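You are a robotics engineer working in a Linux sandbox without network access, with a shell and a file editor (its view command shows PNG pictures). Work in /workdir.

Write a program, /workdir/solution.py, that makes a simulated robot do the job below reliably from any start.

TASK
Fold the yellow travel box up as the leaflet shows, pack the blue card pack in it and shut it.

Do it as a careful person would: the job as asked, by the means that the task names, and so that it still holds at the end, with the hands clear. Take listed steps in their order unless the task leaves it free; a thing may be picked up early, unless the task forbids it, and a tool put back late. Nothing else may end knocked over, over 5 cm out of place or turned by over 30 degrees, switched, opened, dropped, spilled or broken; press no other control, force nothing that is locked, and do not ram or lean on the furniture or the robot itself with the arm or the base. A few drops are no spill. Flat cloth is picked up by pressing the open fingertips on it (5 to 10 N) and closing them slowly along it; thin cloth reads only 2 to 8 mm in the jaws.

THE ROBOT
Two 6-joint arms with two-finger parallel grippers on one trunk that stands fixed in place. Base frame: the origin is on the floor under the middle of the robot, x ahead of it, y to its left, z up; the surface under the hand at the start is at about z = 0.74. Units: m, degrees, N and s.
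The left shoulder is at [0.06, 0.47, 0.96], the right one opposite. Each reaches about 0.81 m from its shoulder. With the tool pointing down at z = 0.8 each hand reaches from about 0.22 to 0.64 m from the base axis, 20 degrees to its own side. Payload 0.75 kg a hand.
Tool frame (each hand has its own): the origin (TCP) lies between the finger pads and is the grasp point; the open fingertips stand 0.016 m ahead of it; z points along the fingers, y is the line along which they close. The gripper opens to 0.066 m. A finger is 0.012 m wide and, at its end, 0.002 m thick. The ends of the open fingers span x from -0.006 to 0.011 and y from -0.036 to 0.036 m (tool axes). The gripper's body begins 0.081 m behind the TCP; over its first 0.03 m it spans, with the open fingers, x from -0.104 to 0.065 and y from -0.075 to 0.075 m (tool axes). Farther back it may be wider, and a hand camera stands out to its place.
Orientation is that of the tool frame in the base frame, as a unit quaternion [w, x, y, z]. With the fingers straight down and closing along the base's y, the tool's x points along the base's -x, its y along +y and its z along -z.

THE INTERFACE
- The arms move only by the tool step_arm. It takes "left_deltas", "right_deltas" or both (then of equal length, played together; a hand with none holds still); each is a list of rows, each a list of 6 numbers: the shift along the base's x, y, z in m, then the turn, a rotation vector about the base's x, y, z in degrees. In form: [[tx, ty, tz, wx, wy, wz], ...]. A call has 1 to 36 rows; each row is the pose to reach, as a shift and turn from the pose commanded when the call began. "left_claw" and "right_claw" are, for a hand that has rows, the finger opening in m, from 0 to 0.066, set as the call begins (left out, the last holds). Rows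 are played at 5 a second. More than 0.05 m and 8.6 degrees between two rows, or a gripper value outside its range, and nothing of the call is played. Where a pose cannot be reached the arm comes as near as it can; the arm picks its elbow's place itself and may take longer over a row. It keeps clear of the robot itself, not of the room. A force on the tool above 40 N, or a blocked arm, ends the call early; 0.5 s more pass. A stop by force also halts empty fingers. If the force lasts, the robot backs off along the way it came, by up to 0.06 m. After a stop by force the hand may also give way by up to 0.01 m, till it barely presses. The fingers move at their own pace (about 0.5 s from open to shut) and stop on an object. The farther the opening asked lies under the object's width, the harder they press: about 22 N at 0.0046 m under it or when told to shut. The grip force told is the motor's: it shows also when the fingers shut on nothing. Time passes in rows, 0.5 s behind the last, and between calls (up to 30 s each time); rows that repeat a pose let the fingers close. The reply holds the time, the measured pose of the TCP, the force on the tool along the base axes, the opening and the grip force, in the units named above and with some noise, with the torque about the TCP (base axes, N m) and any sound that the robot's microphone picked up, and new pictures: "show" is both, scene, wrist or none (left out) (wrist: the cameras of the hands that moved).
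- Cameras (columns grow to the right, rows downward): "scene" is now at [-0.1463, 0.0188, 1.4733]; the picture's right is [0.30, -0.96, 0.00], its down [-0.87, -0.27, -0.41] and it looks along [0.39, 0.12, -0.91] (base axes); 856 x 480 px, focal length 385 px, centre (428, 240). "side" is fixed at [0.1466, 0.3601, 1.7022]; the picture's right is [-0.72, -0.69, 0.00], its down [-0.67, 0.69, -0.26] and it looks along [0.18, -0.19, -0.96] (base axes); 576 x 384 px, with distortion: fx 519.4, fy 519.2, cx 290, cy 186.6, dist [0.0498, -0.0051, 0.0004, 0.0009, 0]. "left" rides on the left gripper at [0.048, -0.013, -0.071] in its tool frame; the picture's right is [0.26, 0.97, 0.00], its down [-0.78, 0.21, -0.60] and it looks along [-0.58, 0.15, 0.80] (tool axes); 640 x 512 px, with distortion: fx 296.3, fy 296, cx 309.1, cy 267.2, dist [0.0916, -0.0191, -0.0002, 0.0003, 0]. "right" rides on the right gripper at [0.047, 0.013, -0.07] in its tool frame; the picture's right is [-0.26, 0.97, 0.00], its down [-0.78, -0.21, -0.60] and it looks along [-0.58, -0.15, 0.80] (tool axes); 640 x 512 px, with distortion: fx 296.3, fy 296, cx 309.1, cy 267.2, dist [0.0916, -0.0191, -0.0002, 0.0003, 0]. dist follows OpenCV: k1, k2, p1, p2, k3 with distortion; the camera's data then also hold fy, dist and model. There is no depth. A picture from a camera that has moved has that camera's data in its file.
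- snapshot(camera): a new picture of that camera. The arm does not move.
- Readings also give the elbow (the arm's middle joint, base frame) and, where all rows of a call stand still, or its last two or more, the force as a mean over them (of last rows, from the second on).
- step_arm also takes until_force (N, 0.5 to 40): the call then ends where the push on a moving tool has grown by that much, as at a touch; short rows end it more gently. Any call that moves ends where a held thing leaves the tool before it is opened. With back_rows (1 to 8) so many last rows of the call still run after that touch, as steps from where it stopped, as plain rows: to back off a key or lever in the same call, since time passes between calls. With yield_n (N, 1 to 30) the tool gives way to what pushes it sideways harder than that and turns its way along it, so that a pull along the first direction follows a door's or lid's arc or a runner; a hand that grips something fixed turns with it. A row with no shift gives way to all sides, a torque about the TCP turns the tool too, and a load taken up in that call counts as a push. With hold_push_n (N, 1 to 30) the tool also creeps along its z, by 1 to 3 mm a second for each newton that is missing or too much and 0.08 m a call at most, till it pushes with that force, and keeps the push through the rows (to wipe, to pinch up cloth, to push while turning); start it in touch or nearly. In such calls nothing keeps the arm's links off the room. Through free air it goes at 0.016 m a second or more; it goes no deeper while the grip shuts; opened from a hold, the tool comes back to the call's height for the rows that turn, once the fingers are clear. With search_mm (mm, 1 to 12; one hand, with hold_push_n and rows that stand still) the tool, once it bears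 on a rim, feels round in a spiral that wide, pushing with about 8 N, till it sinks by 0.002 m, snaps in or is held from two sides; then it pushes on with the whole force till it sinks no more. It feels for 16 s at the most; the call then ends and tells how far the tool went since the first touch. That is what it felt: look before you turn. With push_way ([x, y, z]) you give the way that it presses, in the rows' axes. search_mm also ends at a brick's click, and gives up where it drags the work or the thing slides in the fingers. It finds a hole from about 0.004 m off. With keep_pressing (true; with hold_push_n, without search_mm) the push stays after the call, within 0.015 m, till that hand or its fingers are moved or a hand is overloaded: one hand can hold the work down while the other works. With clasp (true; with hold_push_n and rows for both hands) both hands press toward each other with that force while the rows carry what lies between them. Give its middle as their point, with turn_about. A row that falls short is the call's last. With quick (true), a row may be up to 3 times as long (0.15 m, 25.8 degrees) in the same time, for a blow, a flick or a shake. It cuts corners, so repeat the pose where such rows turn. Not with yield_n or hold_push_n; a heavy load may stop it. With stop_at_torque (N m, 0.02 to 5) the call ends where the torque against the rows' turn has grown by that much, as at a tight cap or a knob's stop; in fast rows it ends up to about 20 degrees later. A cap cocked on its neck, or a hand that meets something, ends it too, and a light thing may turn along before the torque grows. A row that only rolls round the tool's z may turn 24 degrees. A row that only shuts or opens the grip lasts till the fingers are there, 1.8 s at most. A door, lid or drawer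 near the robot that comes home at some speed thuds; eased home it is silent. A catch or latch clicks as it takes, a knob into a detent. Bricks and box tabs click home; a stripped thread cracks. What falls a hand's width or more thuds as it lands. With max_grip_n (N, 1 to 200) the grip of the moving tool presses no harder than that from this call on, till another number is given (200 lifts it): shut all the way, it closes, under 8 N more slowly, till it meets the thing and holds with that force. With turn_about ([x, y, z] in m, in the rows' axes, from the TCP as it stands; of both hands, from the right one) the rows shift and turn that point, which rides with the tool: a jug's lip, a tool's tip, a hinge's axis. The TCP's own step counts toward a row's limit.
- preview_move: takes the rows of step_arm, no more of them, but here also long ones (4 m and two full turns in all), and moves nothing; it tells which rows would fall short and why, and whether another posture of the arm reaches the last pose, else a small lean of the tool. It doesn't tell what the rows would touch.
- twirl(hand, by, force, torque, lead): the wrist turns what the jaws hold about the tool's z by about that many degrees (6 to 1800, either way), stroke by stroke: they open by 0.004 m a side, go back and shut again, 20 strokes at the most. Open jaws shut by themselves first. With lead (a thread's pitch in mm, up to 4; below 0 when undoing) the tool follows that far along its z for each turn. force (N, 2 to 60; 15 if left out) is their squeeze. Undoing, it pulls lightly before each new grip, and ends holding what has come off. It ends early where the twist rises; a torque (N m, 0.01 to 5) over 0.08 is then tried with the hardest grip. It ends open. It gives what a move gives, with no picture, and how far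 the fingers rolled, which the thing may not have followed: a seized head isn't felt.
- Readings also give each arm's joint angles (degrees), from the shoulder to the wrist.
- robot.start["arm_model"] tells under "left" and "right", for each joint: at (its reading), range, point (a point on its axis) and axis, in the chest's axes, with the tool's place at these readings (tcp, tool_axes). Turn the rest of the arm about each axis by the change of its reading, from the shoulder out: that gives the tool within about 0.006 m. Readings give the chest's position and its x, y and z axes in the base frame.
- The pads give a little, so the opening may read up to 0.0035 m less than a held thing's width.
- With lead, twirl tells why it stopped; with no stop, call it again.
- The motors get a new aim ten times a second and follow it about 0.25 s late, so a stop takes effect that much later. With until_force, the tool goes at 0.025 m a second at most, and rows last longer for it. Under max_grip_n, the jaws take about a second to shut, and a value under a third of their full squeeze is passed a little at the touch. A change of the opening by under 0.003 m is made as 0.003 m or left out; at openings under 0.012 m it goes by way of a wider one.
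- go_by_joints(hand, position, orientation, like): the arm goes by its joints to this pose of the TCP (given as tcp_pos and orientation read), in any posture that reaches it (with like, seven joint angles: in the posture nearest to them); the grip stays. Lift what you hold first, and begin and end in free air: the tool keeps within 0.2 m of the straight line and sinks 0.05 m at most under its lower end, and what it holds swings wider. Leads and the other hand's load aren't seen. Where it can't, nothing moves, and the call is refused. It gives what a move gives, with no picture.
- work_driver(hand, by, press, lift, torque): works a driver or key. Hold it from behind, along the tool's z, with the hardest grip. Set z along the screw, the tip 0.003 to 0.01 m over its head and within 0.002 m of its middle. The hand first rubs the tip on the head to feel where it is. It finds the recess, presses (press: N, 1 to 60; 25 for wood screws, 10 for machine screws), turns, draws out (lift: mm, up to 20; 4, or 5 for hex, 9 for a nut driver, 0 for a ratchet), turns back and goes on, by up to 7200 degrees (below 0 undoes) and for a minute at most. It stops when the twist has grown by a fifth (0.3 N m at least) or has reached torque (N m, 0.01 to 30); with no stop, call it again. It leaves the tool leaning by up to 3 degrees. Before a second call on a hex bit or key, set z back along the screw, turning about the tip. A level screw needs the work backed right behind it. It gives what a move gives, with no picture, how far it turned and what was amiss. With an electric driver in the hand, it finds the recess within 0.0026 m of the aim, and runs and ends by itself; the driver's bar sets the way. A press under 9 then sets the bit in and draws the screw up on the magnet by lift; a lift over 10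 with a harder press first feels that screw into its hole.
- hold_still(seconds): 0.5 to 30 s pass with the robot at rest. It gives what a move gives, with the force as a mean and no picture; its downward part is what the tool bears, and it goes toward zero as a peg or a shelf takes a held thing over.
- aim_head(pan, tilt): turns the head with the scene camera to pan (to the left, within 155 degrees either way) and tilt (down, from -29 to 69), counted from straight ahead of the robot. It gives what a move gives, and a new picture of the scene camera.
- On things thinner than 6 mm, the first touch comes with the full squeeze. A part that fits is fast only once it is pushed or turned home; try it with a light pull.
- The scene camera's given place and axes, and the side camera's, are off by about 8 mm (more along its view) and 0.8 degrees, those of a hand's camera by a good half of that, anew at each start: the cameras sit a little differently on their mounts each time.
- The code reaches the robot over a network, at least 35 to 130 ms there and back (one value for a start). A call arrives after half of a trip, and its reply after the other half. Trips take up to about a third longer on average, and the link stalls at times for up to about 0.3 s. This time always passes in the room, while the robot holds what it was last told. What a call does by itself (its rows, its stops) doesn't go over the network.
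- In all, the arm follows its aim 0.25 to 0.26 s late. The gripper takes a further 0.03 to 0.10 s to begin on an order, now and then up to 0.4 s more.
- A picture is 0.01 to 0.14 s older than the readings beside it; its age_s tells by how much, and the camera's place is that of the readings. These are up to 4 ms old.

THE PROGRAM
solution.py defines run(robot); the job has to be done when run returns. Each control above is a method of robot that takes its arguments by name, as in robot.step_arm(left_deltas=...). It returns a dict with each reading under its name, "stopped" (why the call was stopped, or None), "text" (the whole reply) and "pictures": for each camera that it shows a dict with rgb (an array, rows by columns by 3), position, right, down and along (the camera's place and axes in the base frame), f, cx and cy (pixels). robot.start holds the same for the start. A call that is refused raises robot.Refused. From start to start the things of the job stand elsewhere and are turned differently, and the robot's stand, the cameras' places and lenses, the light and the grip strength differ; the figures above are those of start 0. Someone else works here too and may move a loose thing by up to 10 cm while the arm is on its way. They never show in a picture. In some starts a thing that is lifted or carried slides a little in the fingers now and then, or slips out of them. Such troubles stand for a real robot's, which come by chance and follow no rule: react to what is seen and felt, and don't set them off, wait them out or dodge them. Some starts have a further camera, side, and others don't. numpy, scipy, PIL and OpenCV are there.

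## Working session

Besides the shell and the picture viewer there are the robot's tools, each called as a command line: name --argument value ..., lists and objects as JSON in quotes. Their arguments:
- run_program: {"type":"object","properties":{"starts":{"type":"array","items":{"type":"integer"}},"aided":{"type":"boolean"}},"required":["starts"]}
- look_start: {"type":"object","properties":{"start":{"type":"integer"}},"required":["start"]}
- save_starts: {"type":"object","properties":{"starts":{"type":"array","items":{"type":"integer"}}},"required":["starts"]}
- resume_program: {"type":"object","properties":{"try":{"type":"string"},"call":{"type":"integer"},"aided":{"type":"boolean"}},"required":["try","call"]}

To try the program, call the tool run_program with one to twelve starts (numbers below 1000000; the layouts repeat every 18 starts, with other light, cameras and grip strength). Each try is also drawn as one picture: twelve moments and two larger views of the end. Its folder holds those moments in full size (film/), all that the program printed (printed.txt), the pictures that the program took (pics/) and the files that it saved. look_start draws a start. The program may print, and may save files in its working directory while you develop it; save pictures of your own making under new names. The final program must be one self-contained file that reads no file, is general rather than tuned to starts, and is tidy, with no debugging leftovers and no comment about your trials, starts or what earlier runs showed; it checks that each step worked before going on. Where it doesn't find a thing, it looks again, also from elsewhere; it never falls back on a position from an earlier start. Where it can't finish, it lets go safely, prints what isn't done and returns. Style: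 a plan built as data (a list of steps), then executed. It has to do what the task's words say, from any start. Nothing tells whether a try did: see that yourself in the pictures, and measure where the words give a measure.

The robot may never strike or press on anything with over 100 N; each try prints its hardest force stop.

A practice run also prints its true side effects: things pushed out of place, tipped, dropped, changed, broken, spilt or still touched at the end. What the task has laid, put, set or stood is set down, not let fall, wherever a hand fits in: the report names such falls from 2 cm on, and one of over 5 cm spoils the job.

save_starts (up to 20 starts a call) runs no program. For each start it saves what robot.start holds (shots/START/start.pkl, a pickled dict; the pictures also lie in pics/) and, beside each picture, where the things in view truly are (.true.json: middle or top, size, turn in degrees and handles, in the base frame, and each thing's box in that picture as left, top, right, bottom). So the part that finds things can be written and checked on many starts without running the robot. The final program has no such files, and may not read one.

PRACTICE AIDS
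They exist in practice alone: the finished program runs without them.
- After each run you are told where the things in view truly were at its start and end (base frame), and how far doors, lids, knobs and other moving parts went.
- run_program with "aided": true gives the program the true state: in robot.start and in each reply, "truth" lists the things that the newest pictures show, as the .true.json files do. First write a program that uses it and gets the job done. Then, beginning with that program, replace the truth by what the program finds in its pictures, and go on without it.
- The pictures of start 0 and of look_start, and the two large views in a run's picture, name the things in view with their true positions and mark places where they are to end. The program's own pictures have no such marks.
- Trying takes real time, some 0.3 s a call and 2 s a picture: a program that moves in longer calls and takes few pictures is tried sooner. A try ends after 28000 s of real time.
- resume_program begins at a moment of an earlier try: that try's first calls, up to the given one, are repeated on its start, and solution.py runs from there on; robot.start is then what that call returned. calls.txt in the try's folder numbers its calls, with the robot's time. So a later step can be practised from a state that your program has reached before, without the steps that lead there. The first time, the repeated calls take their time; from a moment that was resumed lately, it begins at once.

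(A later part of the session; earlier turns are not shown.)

View /tmp/a.png

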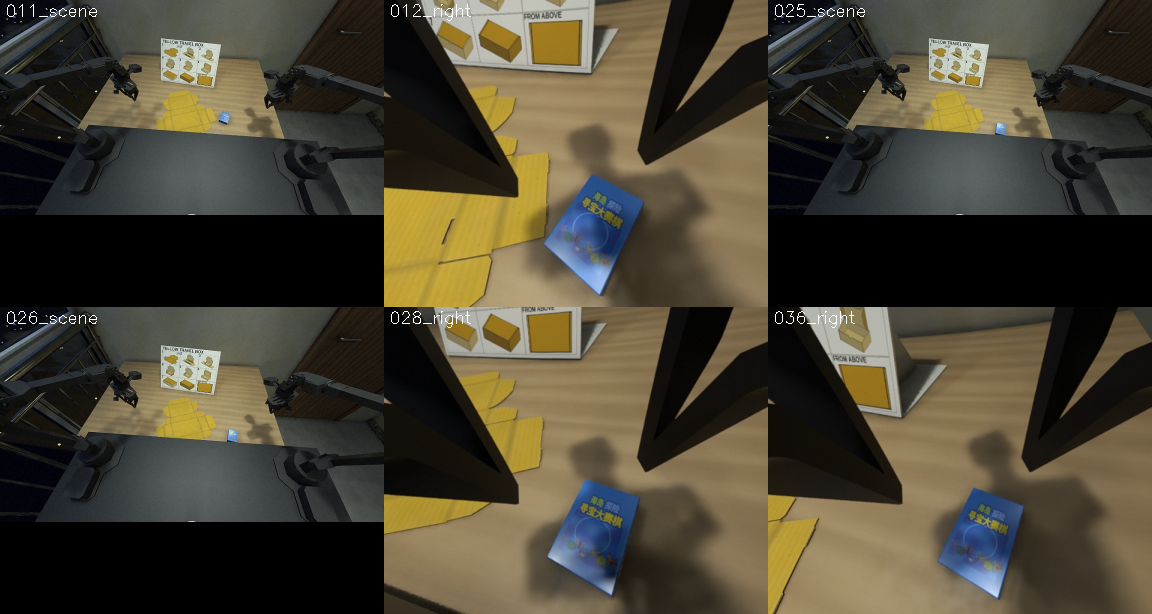

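run_program --starts '[308,7351,12840,26417,39005,48122]'

```text
start 308: the program ran to its end; ended at 1241 s after 410 calls; force stops 0; side effects: none; picture: runs/129_start308/film.png
truly, at the start (base frame, m): yellow travel box middle [0.379, 0.239, 0.741], turned -58.0 degrees; blue card pack middle [0.422, -0.052, 0.752], turned -74.0 degrees; yellow travel box inside top [0.382, 0.241, 0.742], turned -58.0 degrees; yellow travel box left back ear middle [0.385, 0.376, 0.741], turned to 0.0 degrees (shut 90.0, open 0.0); yellow travel box left inner wall middle [0.291, 0.38, 0.741], turned to 0.0 degrees (shut 90.0, open 0.0); yellow travel box left wall top middle [0.304, 0.358, 0.741], turned to 0.0 degrees (shut 90.0, open 0.0); yellow travel box left outer wall middle [0.318, 0.336, 0.741], turned to -0.0 degrees (shut 90.0, open 0.0); yellow travel box left lid wing middle [0.462, 0.409, 0.741], turned to 0.0 degrees (shut 90.0, open 0.0); yellow travel box left front ear middle [0.253, 0.293, 0.741], turned to -0.0 degrees (shut 90.0, open 0.0); yellow travel box back wall middle [0.446, 0.281, 0.741], turned to -0.0 degrees (shut 90.0, open 0.0); yellow travel box lid middle [0.513, 0.323, 0.741], turned to -0.0 degrees (shut 90.0, open 0.0); yellow travel box front wall middle [0.312, 0.197, 0.741], turned to 0.0 degrees (shut 90.0, open 0.0); yellow travel box tuck flap middle [0.577, 0.362, 0.741], turned to -0.0 degrees (shut 90.0, open 0.0); yellow travel box right front ear middle [0.372, 0.102, 0.741], turned to -0.0 degrees (shut 90.0, open 0.0); yellow travel box right back ear middle [0.504, 0.185, 0.741], turned to 0.0 degrees (shut 90.0, open 0.0); yellow travel box right lid wing middle [0.568, 0.24, 0.741], turned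 to 0.0 degrees (shut 90.0, open 0.0)
truly, at the end (base frame, m): yellow travel box middle [0.367, 0.021, 0.741], turned -84.0 degrees; blue card pack middle [0.357, 0.015, 0.754], turned -85.0 degrees; yellow travel box inside top [0.371, 0.021, 0.742], turned -84.0 degrees; yellow travel box left wall top middle [0.359, 0.109, 0.788], turned to 87.6 degrees (shut 90.0, open 0.0); yellow travel box left outer wall middle [0.358, 0.111, 0.765], turned to 89.4 degrees (shut 90.0, open 0.0); yellow travel box left front ear middle [0.327, 0.106, 0.763], turned to 89.5 degrees (shut 90.0, open 0.0); yellow travel box left inner wall middle [0.359, 0.106, 0.765], turned to 91.5 degrees (shut 90.0, open 0.0); yellow travel box left lid wing middle [0.357, 0.103, 0.769], turned to 89.6 degrees (shut 90.0, open 0.0); yellow travel box left back ear middle [0.39, 0.112, 0.762], turned to 89.5 degrees (shut 90.0, open 0.0); yellow travel box right wall top middle [0.376, -0.067, 0.788], turned to 87.6 degrees (shut 90.0, open 0.0); yellow travel box right front ear middle [0.344, -0.07, 0.763], turned to 89.5 degrees (shut 90.0, open 0.0); yellow travel box right outer wall middle [0.376, -0.07, 0.765], turned to 89.4 degrees (shut 90.0, open 0.0); yellow travel box right inner wall middle [0.376, -0.065, 0.765], turned to 91.5 degrees (shut 90.0, open 0.0); yellow travel box right lid wing middle [0.374, -0.062, 0.769], turned to 88.7 degrees (shut 90.0, open 0.0); yellow travel box right back ear middle [0.407, -0.064, 0.762], turned to 89.5 degrees (shut 90.0, open 0.0); yellow travel box lid middle [0.368, 0.021, 0.786], turned to 91.0 degrees (shut 90.0, open 0.0)
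truly, parts that move: yellow travel box left back ear turns from 90 (shut) to 0 (open) degrees: 0 at the start, -23.1 to 152.7 on the way, 89.5 at the end; yellow travel box left inner wall turns from 90 (shut) to 0 (open) degrees: 0 at the start, 0 to 107.3 on the way, 91.5 at the end; yellow travel box left wall top turns from 90 (shut) to 0 (open) degrees: 0 at the start, -0.3 to 101.1 on the way, 87.6 at the end; yellow travel box left outer wall turns from 90 (shut) to 0 (open) degrees: -0 at the start, -0.1 to 90.5 on the way, 89.4 at the end; yellow travel box left lid wing turns from 90 (shut) to 0 (open) degrees: 0 at the start, 0 to 150.3 on the way, 89.6 at the end; yellow travel box left front ear turns from 90 (shut) to 0 (open) degrees: -0 at the start, -27.7 to 151.7 on the way, 89.5 at the end; yellow travel box back wall turns from 90 (shut) to 0 (open) degrees: -0 at the start, -0.1 to 97.2 on the way, 91.2 at the end; yellow travel box lid turns from 90 (shut) to 0 (open) degrees: -0 at the start, -44 to 91 on the way, 91 at the end

start 7351: the program ran to its end; ended at 1421 s after 468 calls; force stops 0; side effects: none; picture: runs/129_start7351/film.png
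truly, at the start (base frame, m): yellow travel box middle [0.233, 0.184, 0.741], turned -96.0 degrees; blue card pack middle [0.325, -0.046, 0.752], turned -80.0 degrees; yellow travel box inside top [0.237, 0.183, 0.742], turned -96.0 degrees; yellow travel box right back ear middle [0.298, 0.063, 0.741], turned to 0.0 degrees (shut 90.0, open 0.0); yellow travel box right wall top middle [0.217, 0.044, 0.741], turned to 0.0 degrees (shut 90.0, open 0.0); yellow travel box right inner wall middle [0.215, 0.019, 0.741], turned to 0.0 degrees (shut 90.0, open 0.0); yellow travel box right outer wall middle [0.22, 0.07, 0.741], turned to 0.0 degrees (shut 90.0, open 0.0); yellow travel box right lid wing middle [0.381, 0.067, 0.741], turned to 0.0 degrees (shut 90.0, open 0.0); yellow travel box back wall middle [0.312, 0.175, 0.741], turned to -0.0 degrees (shut 90.0, open 0.0); yellow travel box lid middle [0.39, 0.167, 0.741], turned to -0.0 degrees (shut 90.0, open 0.0); yellow travel box front wall middle [0.154, 0.192, 0.741], turned to 0.0 degrees (shut 90.0, open 0.0); yellow travel box tuck flap middle [0.464, 0.158, 0.741], turned to -0.0 degrees (shut 90.0, open 0.0); yellow travel box left back ear middle [0.323, 0.287, 0.741], turned to 0.0 degrees (shut 90.0, open 0.0); yellow travel box left inner wall middle [0.251, 0.349, 0.741], turned to 0.0 degrees (shut 90.0, open 0.0); yellow travel box left lid wing middle [0.403, 0.265, 0.741], turned to 0.0 degrees (shut 90.0, open 0.0); yellow travel box left wall top middle [0.248, 0.323, 0.741], turned to 0.0 degrees (shut 90.0, open 0.0)
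truly, at the end (base frame, m): yellow travel box middle [0.365, 0.027, 0.741], turned -87.0 degrees; blue card pack middle [0.357, 0.022, 0.754], turned -87.0 degrees; yellow travel box inside top [0.369, 0.027, 0.742], turned -87.0 degrees; yellow travel box left wall top middle [0.361, 0.116, 0.788], turned to 88.2 degrees (shut 90.0, open 0.0); yellow travel box left front ear middle [0.329, 0.114, 0.763], turned to 89.5 degrees (shut 90.0, open 0.0); yellow travel box left outer wall middle [0.361, 0.118, 0.765], turned to 89.4 degrees (shut 90.0, open 0.0); yellow travel box left inner wall middle [0.361, 0.113, 0.765], turned to 90.9 degrees (shut 90.0, open 0.0); yellow travel box left lid wing middle [0.36, 0.109, 0.769], turned to 90.4 degrees (shut 90.0, open 0.0); yellow travel box left back ear middle [0.393, 0.117, 0.763], turned to 89.5 degrees (shut 90.0, open 0.0); yellow travel box right wall top middle [0.369, -0.062, 0.788], turned to 87.5 degrees (shut 90.0, open 0.0); yellow travel box right outer wall middle [0.369, -0.064, 0.765], turned to 89.4 degrees (shut 90.0, open 0.0); yellow travel box right inner wall middle [0.369, -0.059, 0.765], turned to 91.6 degrees (shut 90.0, open 0.0); yellow travel box right lid wing middle [0.367, -0.056, 0.769], turned to 88.7 degrees (shut 90.0, open 0.0); yellow travel box right back ear middle [0.401, -0.06, 0.763], turned to 89.5 degrees (shut 90.0, open 0.0); yellow travel box lid middle [0.365, 0.027, 0.786], turned to 91.1 degrees (shut 90.0, open 0.0); yellow travel box front wall middle [0.309, 0.024, 0.764], turned to 89.4 degrees (shut 90.0, open 0.0)
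truly, parts that move: yellow travel box right back ear turns from 90 (shut) to 0 (open) degrees: 0 at the start, -24.9 to 150.8 on the way, 89.5 at the end; yellow travel box right wall top turns from 90 (shut) to 0 (open) degrees: 0 at the start, -0.4 to 102.3 on the way, 87.5 at the end; yellow travel box right inner wall turns from 90 (shut) to 0 (open) degrees: 0 at the start, 0 to 105.5 on the way, 91.6 at the end; yellow travel box right outer wall turns from 90 (shut) to 0 (open) degrees: 0 at the start, -0.2 to 90.5 on the way, 89.4 at the end; yellow travel box right lid wing turns from 90 (shut) to 0 (open) degrees: 0 at the start, 0 to 151.2 on the way, 88.7 at the end; yellow travel box back wall turns from 90 (shut) to 0 (open) degrees: -0 at the start, -0.1 to 121 on the way, 91 at the end; yellow travel box lid turns from 90 (shut) to 0 (open) degrees: -0 at the start, -43.1 to 91.1 on the way, 91.1 at the end; yellow travel box front wall turns from 90 (shut) to 0 (open) degrees: 0 at the start, 0 to 149.2 on the way, 89.4 at the end
Trying to fold the left back ear in: the left hand has no room to work.

start 12840: the program ran to its end; ended at 1245 s after 414 calls; force stops 0; side effects: none; picture: runs/129_start12840/film.png
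truly, at the start (base frame, m): yellow travel box middle [0.353, 0.141, 0.741], turned -51.0 degrees; blue card pack middle [0.401, -0.103, 0.752], turned -70.0 degrees; yellow travel box inside top [0.356, 0.143, 0.742], turned -51.0 degrees; yellow travel box right front ear middle [0.365, 0.004, 0.741], turned to -0.0 degrees (shut 90.0, open 0.0); yellow travel box right inner wall middle [0.458, 0.013, 0.741], turned to 0.0 degrees (shut 90.0, open 0.0); yellow travel box right wall top middle [0.442, 0.032, 0.741], turned to 0.0 degrees (shut 90.0, open 0.0); yellow travel box right outer wall middle [0.426, 0.052, 0.741], turned to 0.0 degrees (shut 90.0, open 0.0); yellow travel box front wall middle [0.292, 0.091, 0.741], turned to 0.0 degrees (shut 90.0, open 0.0); yellow travel box left back ear middle [0.342, 0.277, 0.741], turned to 0.0 degrees (shut 90.0, open 0.0); yellow travel box left lid wing middle [0.414, 0.32, 0.741], turned to 0.0 degrees (shut 90.0, open 0.0); yellow travel box left outer wall middle [0.281, 0.229, 0.741], turned to -0.0 degrees (shut 90.0, open 0.0); yellow travel box left wall top middle [0.264, 0.249, 0.741], turned to 0.0 degrees (shut 90.0, open 0.0); yellow travel box left inner wall middle [0.248, 0.269, 0.741], turned to 0.0 degrees (shut 90.0, open 0.0); yellow travel box back wall middle [0.415, 0.191, 0.741], turned to -0.0 degrees (shut 90.0, open 0.0); yellow travel box lid middle [0.475, 0.241, 0.741], turned to -0.0 degrees (shut 90.0, open 0.0); yellow travel box right back ear middle [0.485, 0.103, 0.741], turned to 0.0 degrees (shut 90.0, open 0.0)
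truly, at the end (base frame, m): yellow travel box middle [0.354, 0.034, 0.741], turned -90.0 degrees; blue card pack middle [0.345, 0.029, 0.754], turned -89.0 degrees; yellow travel box inside top [0.358, 0.034, 0.742], turned -90.0 degrees; yellow travel box left wall top middle [0.354, 0.123, 0.788], turned to 87.9 degrees (shut 90.0, open 0.0); yellow travel box left front ear middle [0.322, 0.123, 0.763], turned to 89.5 degrees (shut 90.0, open 0.0); yellow travel box left outer wall middle [0.354, 0.125, 0.765], turned to 89.4 degrees (shut 90.0, open 0.0); yellow travel box left inner wall middle [0.354, 0.12, 0.765], turned to 91.2 degrees (shut 90.0, open 0.0); yellow travel box left lid wing middle [0.353, 0.117, 0.769], turned to 90.0 degrees (shut 90.0, open 0.0); yellow travel box left back ear middle [0.386, 0.123, 0.763], turned to 89.5 degrees (shut 90.0, open 0.0); yellow travel box right wall top middle [0.354, -0.055, 0.788], turned to 87.4 degrees (shut 90.0, open 0.0); yellow travel box right front ear middle [0.322, -0.055, 0.763], turned to 89.5 degrees (shut 90.0, open 0.0); yellow travel box right outer wall middle [0.354, -0.057, 0.765], turned to 89.4 degrees (shut 90.0, open 0.0); yellow travel box right inner wall middle [0.354, -0.052, 0.765], turned to 91.7 degrees (shut 90.0, open 0.0); yellow travel box right lid wing middle [0.353, -0.049, 0.769], turned to 88.7 degrees (shut 90.0, open 0.0); yellow travel box lid middle [0.355, 0.034, 0.786], turned to 91.3 degrees (shut 90.0, open 0.0); yellow travel box right back ear middle [0.386, -0.054, 0.763], turned to 89.5 degrees (shut 90.0, open 0.0)
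truly, parts that move: yellow travel box right front ear turns from 90 (shut) to 0 (open) degrees: -0 at the start, -22.8 to 155.4 on the way, 89.5 at the end; yellow travel box right inner wall turns from 90 (shut) to 0 (open) degrees: 0 at the start, 0 to 108.9 on the way, 91.7 at the end; yellow travel box right wall top turns from 90 (shut) to 0 (open) degrees: 0 at the start, -0.2 to 100.8 on the way, 87.4 at the end; yellow travel box right outer wall turns from 90 (shut) to 0 (open) degrees: 0 at the start, -0.2 to 90.6 on the way, 89.4 at the end; yellow travel box front wall turns from 90 (shut) to 0 (open) degrees: 0 at the start, 0 to 146.9 on the way, 89.4 at the end; yellow travel box left back ear turns from 90 (shut) to 0 (open) degrees: 0 at the start, -25 to 151.5 on the way, 89.5 at the end; yellow travel box left lid wing turns from 90 (shut) to 0 (open) degrees: 0 at the start, 0 to 150.8 on the way, 90 at the end; yellow travel box left outer wall turns from 90 (shut) to 0 (open) degrees: -0 at the start, -0 to 90.5 on the way, 89.4 at the end

start 26417: the program ran to its end; ended at 1274 s after 435 calls; force stops 0; side effects: none; picture: runs/129_start26417/film.png
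truly, at the start (base frame, m): yellow travel box middle [0.426, 0.14, 0.741], turned -52.0 degrees; blue card pack middle [0.419, -0.143, 0.752], turned -61.0 degrees; yellow travel box inside top [0.429, 0.143, 0.742], turned -52.0 degrees; yellow travel box left back ear middle [0.417, 0.277, 0.741], turned to 0.0 degrees (shut 90.0, open 0.0); yellow travel box left lid wing middle [0.49, 0.318, 0.741], turned to 0.0 degrees (shut 90.0, open 0.0); yellow travel box left wall top middle [0.339, 0.25, 0.741], turned to 0.0 degrees (shut 90.0, open 0.0); yellow travel box left outer wall middle [0.355, 0.23, 0.741], turned to -0.0 degrees (shut 90.0, open 0.0); yellow travel box left inner wall middle [0.323, 0.27, 0.741], turned to 0.0 degrees (shut 90.0, open 0.0); yellow travel box back wall middle [0.488, 0.19, 0.741], turned to -0.0 degrees (shut 90.0, open 0.0); yellow travel box lid middle [0.549, 0.238, 0.741], turned to -0.0 degrees (shut 90.0, open 0.0); yellow travel box right front ear middle [0.434, 0.003, 0.741], turned to -0.0 degrees (shut 90.0, open 0.0); yellow travel box left front ear middle [0.295, 0.18, 0.741], turned to -0.0 degrees (shut 90.0, open 0.0); yellow travel box tuck flap middle [0.609, 0.285, 0.741], turned to -0.0 degrees (shut 90.0, open 0.0); yellow travel box front wall middle [0.364, 0.091, 0.741], turned to 0.0 degrees (shut 90.0, open 0.0); yellow travel box right wall top middle [0.513, 0.03, 0.741], turned to 0.0 degrees (shut 90.0, open 0.0); yellow travel box right outer wall middle [0.497, 0.05, 0.741], turned to 0.0 degrees (shut 90.0, open 0.0)
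truly, at the end (base frame, m): yellow travel box middle [0.351, 0.031, 0.741], turned -90.0 degrees; blue card pack middle [0.345, 0.031, 0.754], turned -88.0 degrees; yellow travel box inside top [0.355, 0.031, 0.742], turned -90.0 degrees; yellow travel box left wall top middle [0.351, 0.12, 0.788], turned to 87.9 degrees (shut 90.0, open 0.0); yellow travel box left front ear middle [0.319, 0.12, 0.763], turned to 89.5 degrees (shut 90.0, open 0.0); yellow travel box left outer wall middle [0.351, 0.122, 0.765], turned to 89.4 degrees (shut 90.0, open 0.0); yellow travel box left inner wall middle [0.351, 0.117, 0.765], turned to 91.2 degrees (shut 90.0, open 0.0); yellow travel box left lid wing middle [0.349, 0.113, 0.769], turned to 91.5 degrees (shut 90.0, open 0.0); yellow travel box left back ear middle [0.382, 0.12, 0.763], turned to 89.5 degrees (shut 90.0, open 0.0); yellow travel box right wall top middle [0.351, -0.058, 0.788], turned to 87.5 degrees (shut 90.0, open 0.0); yellow travel box right front ear middle [0.319, -0.057, 0.763], turned to 89.5 degrees (shut 90.0, open 0.0); yellow travel box right outer wall middle [0.351, -0.06, 0.765], turned to 89.4 degrees (shut 90.0, open 0.0); yellow travel box right inner wall middle [0.351, -0.055, 0.765], turned to 91.6 degrees (shut 90.0, open 0.0); yellow travel box right lid wing middle [0.35, -0.051, 0.769], turned to 89.6 degrees (shut 90.0, open 0.0); yellow travel box right back ear middle [0.383, -0.057, 0.763], turned to 89.5 degrees (shut 90.0, open 0.0); yellow travel box lid middle [0.351, 0.031, 0.786], turned to 91.1 degrees (shut 90.0, open 0.0)
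truly, parts that move: yellow travel box left back ear turns from 90 (shut) to 0 (open) degrees: 0 at the start, -22.9 to 149.5 on the way, 89.5 at the end; yellow travel box left lid wing turns from 90 (shut) to 0 (open) degrees: 0 at the start, 0 to 153.2 on the way, 91.5 at the end; yellow travel box left wall top turns from 90 (shut) to 0 (open) degrees: 0 at the start, -0.4 to 101.5 on the way, 87.9 at the end; yellow travel box left outer wall turns from 90 (shut) to 0 (open) degrees: -0 at the start, -0.1 to 90.5 on the way, 89.4 at the end; yellow travel box left inner wall turns from 90 (shut) to 0 (open) degrees: 0 at the start, 0 to 103.5 on the way, 91.2 at the end; yellow travel box back wall turns from 90 (shut) to 0 (open) degrees: -0 at the start, -0.1 to 98.3 on the way, 91.1 at the end; yellow travel box lid turns from 90 (shut) to 0 (open) degrees: -0 at the start, -43.2 to 91.1 on the way, 91.1 at the end; yellow travel box right front ear turns from 90 (shut) to 0 (open) degrees: -0 at the start, -26.9 to 156 on the way, 89.5 at the end

start 39005: the program ran to its end; ended at 1314 s after 436 calls; force stops 0; side effects: none; picture: runs/129_start39005/film.png
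truly, at the start (base frame, m): yellow travel box middle [0.309, 0.116, 0.741], turned -114.0 degrees; blue card pack middle [0.376, -0.179, 0.752], turned -62.0 degrees; yellow travel box inside top [0.313, 0.115, 0.742], turned -114.0 degrees; yellow travel box left outer wall middle [0.355, 0.221, 0.741], turned to -0.0 degrees (shut 90.0, open 0.0); yellow travel box left back ear middle [0.426, 0.188, 0.741], turned to 0.0 degrees (shut 90.0, open 0.0); yellow travel box left wall top middle [0.365, 0.245, 0.741], turned to 0.0 degrees (shut 90.0, open 0.0); yellow travel box left inner wall middle [0.376, 0.268, 0.741], turned to 0.0 degrees (shut 90.0, open 0.0); yellow travel box back wall middle [0.382, 0.084, 0.741], turned to -0.0 degrees (shut 90.0, open 0.0); yellow travel box left front ear middle [0.283, 0.251, 0.741], turned to -0.0 degrees (shut 90.0, open 0.0); yellow travel box left lid wing middle [0.496, 0.143, 0.741], turned to 0.0 degrees (shut 90.0, open 0.0); yellow travel box front wall middle [0.237, 0.148, 0.741], turned to 0.0 degrees (shut 90.0, open 0.0); yellow travel box lid middle [0.454, 0.053, 0.741], turned to -0.0 degrees (shut 90.0, open 0.0); yellow travel box right back ear middle [0.336, -0.018, 0.741], turned to 0.0 degrees (shut 90.0, open 0.0); yellow travel box right outer wall middle [0.263, 0.011, 0.741], turned to 0.0 degrees (shut 90.0, open 0.0); yellow travel box tuck flap middle [0.523, 0.023, 0.741], turned to -0.0 degrees (shut 90.0, open 0.0); yellow travel box right lid wing middle [0.416, -0.039, 0.741], turned to 0.0 degrees (shut 90.0, open 0.0)
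truly, at the end (base frame, m): yellow travel box middle [0.357, 0.025, 0.741], turned -88.0 degrees; blue card pack middle [0.353, 0.024, 0.754], turned -88.0 degrees; yellow travel box inside top [0.361, 0.025, 0.742], turned -88.0 degrees; yellow travel box left wall top middle [0.355, 0.114, 0.788], turned to 87.9 degrees (shut 90.0, open 0.0); yellow travel box left front ear middle [0.323, 0.113, 0.763], turned to 89.5 degrees (shut 90.0, open 0.0); yellow travel box left outer wall middle [0.355, 0.116, 0.765], turned to 89.4 degrees (shut 90.0, open 0.0); yellow travel box left lid wing middle [0.353, 0.108, 0.769], turned to 88.7 degrees (shut 90.0, open 0.0); yellow travel box left inner wall middle [0.355, 0.111, 0.765], turned to 91.2 degrees (shut 90.0, open 0.0); yellow travel box left back ear middle [0.386, 0.115, 0.763], turned to 89.5 degrees (shut 90.0, open 0.0); yellow travel box right wall top middle [0.36, -0.064, 0.788], turned to 88.0 degrees (shut 90.0, open 0.0); yellow travel box right front ear middle [0.328, -0.064, 0.763], turned to 89.5 degrees (shut 90.0, open 0.0); yellow travel box right outer wall middle [0.36, -0.066, 0.765], turned to 89.4 degrees (shut 90.0, open 0.0); yellow travel box right inner wall middle [0.36, -0.061, 0.765], turned to 91.2 degrees (shut 90.0, open 0.0); yellow travel box right lid wing middle [0.358, -0.057, 0.769], turned to 90.7 degrees (shut 90.0, open 0.0); yellow travel box lid middle [0.358, 0.025, 0.786], turned to 91.3 degrees (shut 90.0, open 0.0); yellow travel box front wall middle [0.301, 0.023, 0.764], turned to 89.3 degrees (shut 90.0, open 0.0)
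truly, parts that move: yellow travel box left outer wall turns from 90 (shut) to 0 (open) degrees: -0 at the start, -0.1 to 90.5 on the way, 89.4 at the end; yellow travel box left back ear turns from 90 (shut) to 0 (open) degrees: 0 at the start, -23.8 to 150.6 on the way, 89.5 at the end; yellow travel box left wall top turns from 90 (shut) to 0 (open) degrees: 0 at the start, -0.3 to 101.5 on the way, 87.9 at the end; yellow travel box left inner wall turns from 90 (shut) to 0 (open) degrees: 0 at the start, 0 to 105.8 on the way, 91.2 at the end; yellow travel box back wall turns from 90 (shut) to 0 (open) degrees: -0 at the start, -0.1 to 118.3 on the way, 90.8 at the end; yellow travel box left front ear turns from 90 (shut) to 0 (open) degrees: -0 at the start, -27.1 to 150.9 on the way, 89.5 at the end; yellow travel box left lid wing turns from 90 (shut) to 0 (open) degrees: 0 at the start, 0 to 151 on the way, 88.7 at the end; yellow travel box front wall turns from 90 (shut) to 0 (open) degrees: 0 at the start, 0 to 148.4 on the way, 89.3 at the end

start 48122: the program ran to its end; ended at 1314 s after 429 calls; force stops 0; side effects: none; picture: runs/129_start48122/film.png
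truly, at the start (base frame, m): yellow travel box middle [0.328, 0.211, 0.741], turned -54.0 degrees; blue card pack middle [0.323, -0.13, 0.752], turned -105.0 degrees; yellow travel box inside top [0.331, 0.213, 0.742], turned -54.0 degrees; yellow travel box right front ear middle [0.332, 0.074, 0.741], turned to -0.0 degrees (shut 90.0, open 0.0); yellow travel box right wall top middle [0.411, 0.098, 0.741], turned to 0.0 degrees (shut 90.0, open 0.0); yellow travel box right inner wall middle [0.426, 0.078, 0.741], turned to 0.0 degrees (shut 90.0, open 0.0); yellow travel box right outer wall middle [0.396, 0.119, 0.741], turned to 0.0 degrees (shut 90.0, open 0.0); yellow travel box front wall middle [0.264, 0.164, 0.741], turned to 0.0 degrees (shut 90.0, open 0.0); yellow travel box right back ear middle [0.458, 0.167, 0.741], turned to 0.0 degrees (shut 90.0, open 0.0); yellow travel box left lid wing middle [0.399, 0.386, 0.741], turned to 0.0 degrees (shut 90.0, open 0.0); yellow travel box left back ear middle [0.324, 0.348, 0.741], turned to 0.0 degrees (shut 90.0, open 0.0); yellow travel box lid middle [0.455, 0.305, 0.741], turned to -0.0 degrees (shut 90.0, open 0.0); yellow travel box back wall middle [0.392, 0.258, 0.741], turned to -0.0 degrees (shut 90.0, open 0.0); yellow travel box left front ear middle [0.199, 0.256, 0.741], turned to -0.0 degrees (shut 90.0, open 0.0); yellow travel box tuck flap middle [0.516, 0.349, 0.741], turned to -0.0 degrees (shut 90.0, open 0.0); yellow travel box left outer wall middle [0.26, 0.303, 0.741], turned to -0.0 degrees (shut 90.0, open 0.0)
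truly, at the end (base frame, m): yellow travel box middle [0.355, 0.032, 0.741], turned -88.0 degrees; blue card pack middle [0.349, 0.03, 0.754], turned -88.0 degrees; yellow travel box inside top [0.359, 0.032, 0.742], turned -88.0 degrees; yellow travel box left wall top middle [0.352, 0.121, 0.788], turned to 87.6 degrees (shut 90.0, open 0.0); yellow travel box left front ear middle [0.32, 0.12, 0.763], turned to 89.5 degrees (shut 90.0, open 0.0); yellow travel box left outer wall middle [0.352, 0.123, 0.765], turned to 89.4 degrees (shut 90.0, open 0.0); yellow travel box left inner wall middle [0.352, 0.118, 0.765], turned to 91.6 degrees (shut 90.0, open 0.0); yellow travel box left lid wing middle [0.35, 0.115, 0.769], turned to 90.2 degrees (shut 90.0, open 0.0); yellow travel box left back ear middle [0.383, 0.122, 0.763], turned to 89.5 degrees (shut 90.0, open 0.0); yellow travel box right wall top middle [0.358, -0.056, 0.788], turned to 87.5 degrees (shut 90.0, open 0.0); yellow travel box right outer wall middle [0.358, -0.059, 0.765], turned to 89.4 degrees (shut 90.0, open 0.0); yellow travel box right inner wall middle [0.358, -0.053, 0.765], turned to 91.6 degrees (shut 90.0, open 0.0); yellow travel box right lid wing middle [0.356, -0.05, 0.769], turned to 89.9 degrees (shut 90.0, open 0.0); yellow travel box right back ear middle [0.389, -0.055, 0.763], turned to 89.5 degrees (shut 90.0, open 0.0); yellow travel box lid middle [0.355, 0.032, 0.786], turned to 91.1 degrees (shut 90.0, open 0.0); yellow travel box front wall middle [0.299, 0.03, 0.764], turned to 89.4 degrees (shut 90.0, open 0.0)
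truly, parts that move: yellow travel box right front ear turns from 90 (shut) to 0 (open) degrees: -0 at the start, -27.4 to 154.7 on the way, 89.5 at the end; yellow travel box right wall top turns from 90 (shut) to 0 (open) degrees: 0 at the start, -0.2 to 102 on the way, 87.5 at the end; yellow travel box right inner wall turns from 90 (shut) to 0 (open) degrees: 0 at the start, 0 to 106.6 on the way, 91.6 at the end; yellow travel box right outer wall turns from 90 (shut) to 0 (open) degrees: 0 at the start, -0.2 to 90.6 on the way, 89.4 at the end; yellow travel box front wall turns from 90 (shut) to 0 (open) degrees: 0 at the start, 0 to 148.5 on the way, 89.4 at the end; yellow travel box right back ear turns from 90 (shut) to 0 (open) degrees: 0 at the start, -23.9 to 153 on the way, 89.5 at the end; yellow travel box left lid wing turns from 90 (shut) to 0 (open) degrees: 0 at the start, -0.1 to 151.2 on the way, 90.2 at the end; yellow travel box left back ear turns from 90 (shut) to 0 (open) degrees: 0 at the start, -23.9 to 161.9 on the way, 89.5 at the end
Trying to fold the left back ear in: the left hand has no room to work.
```

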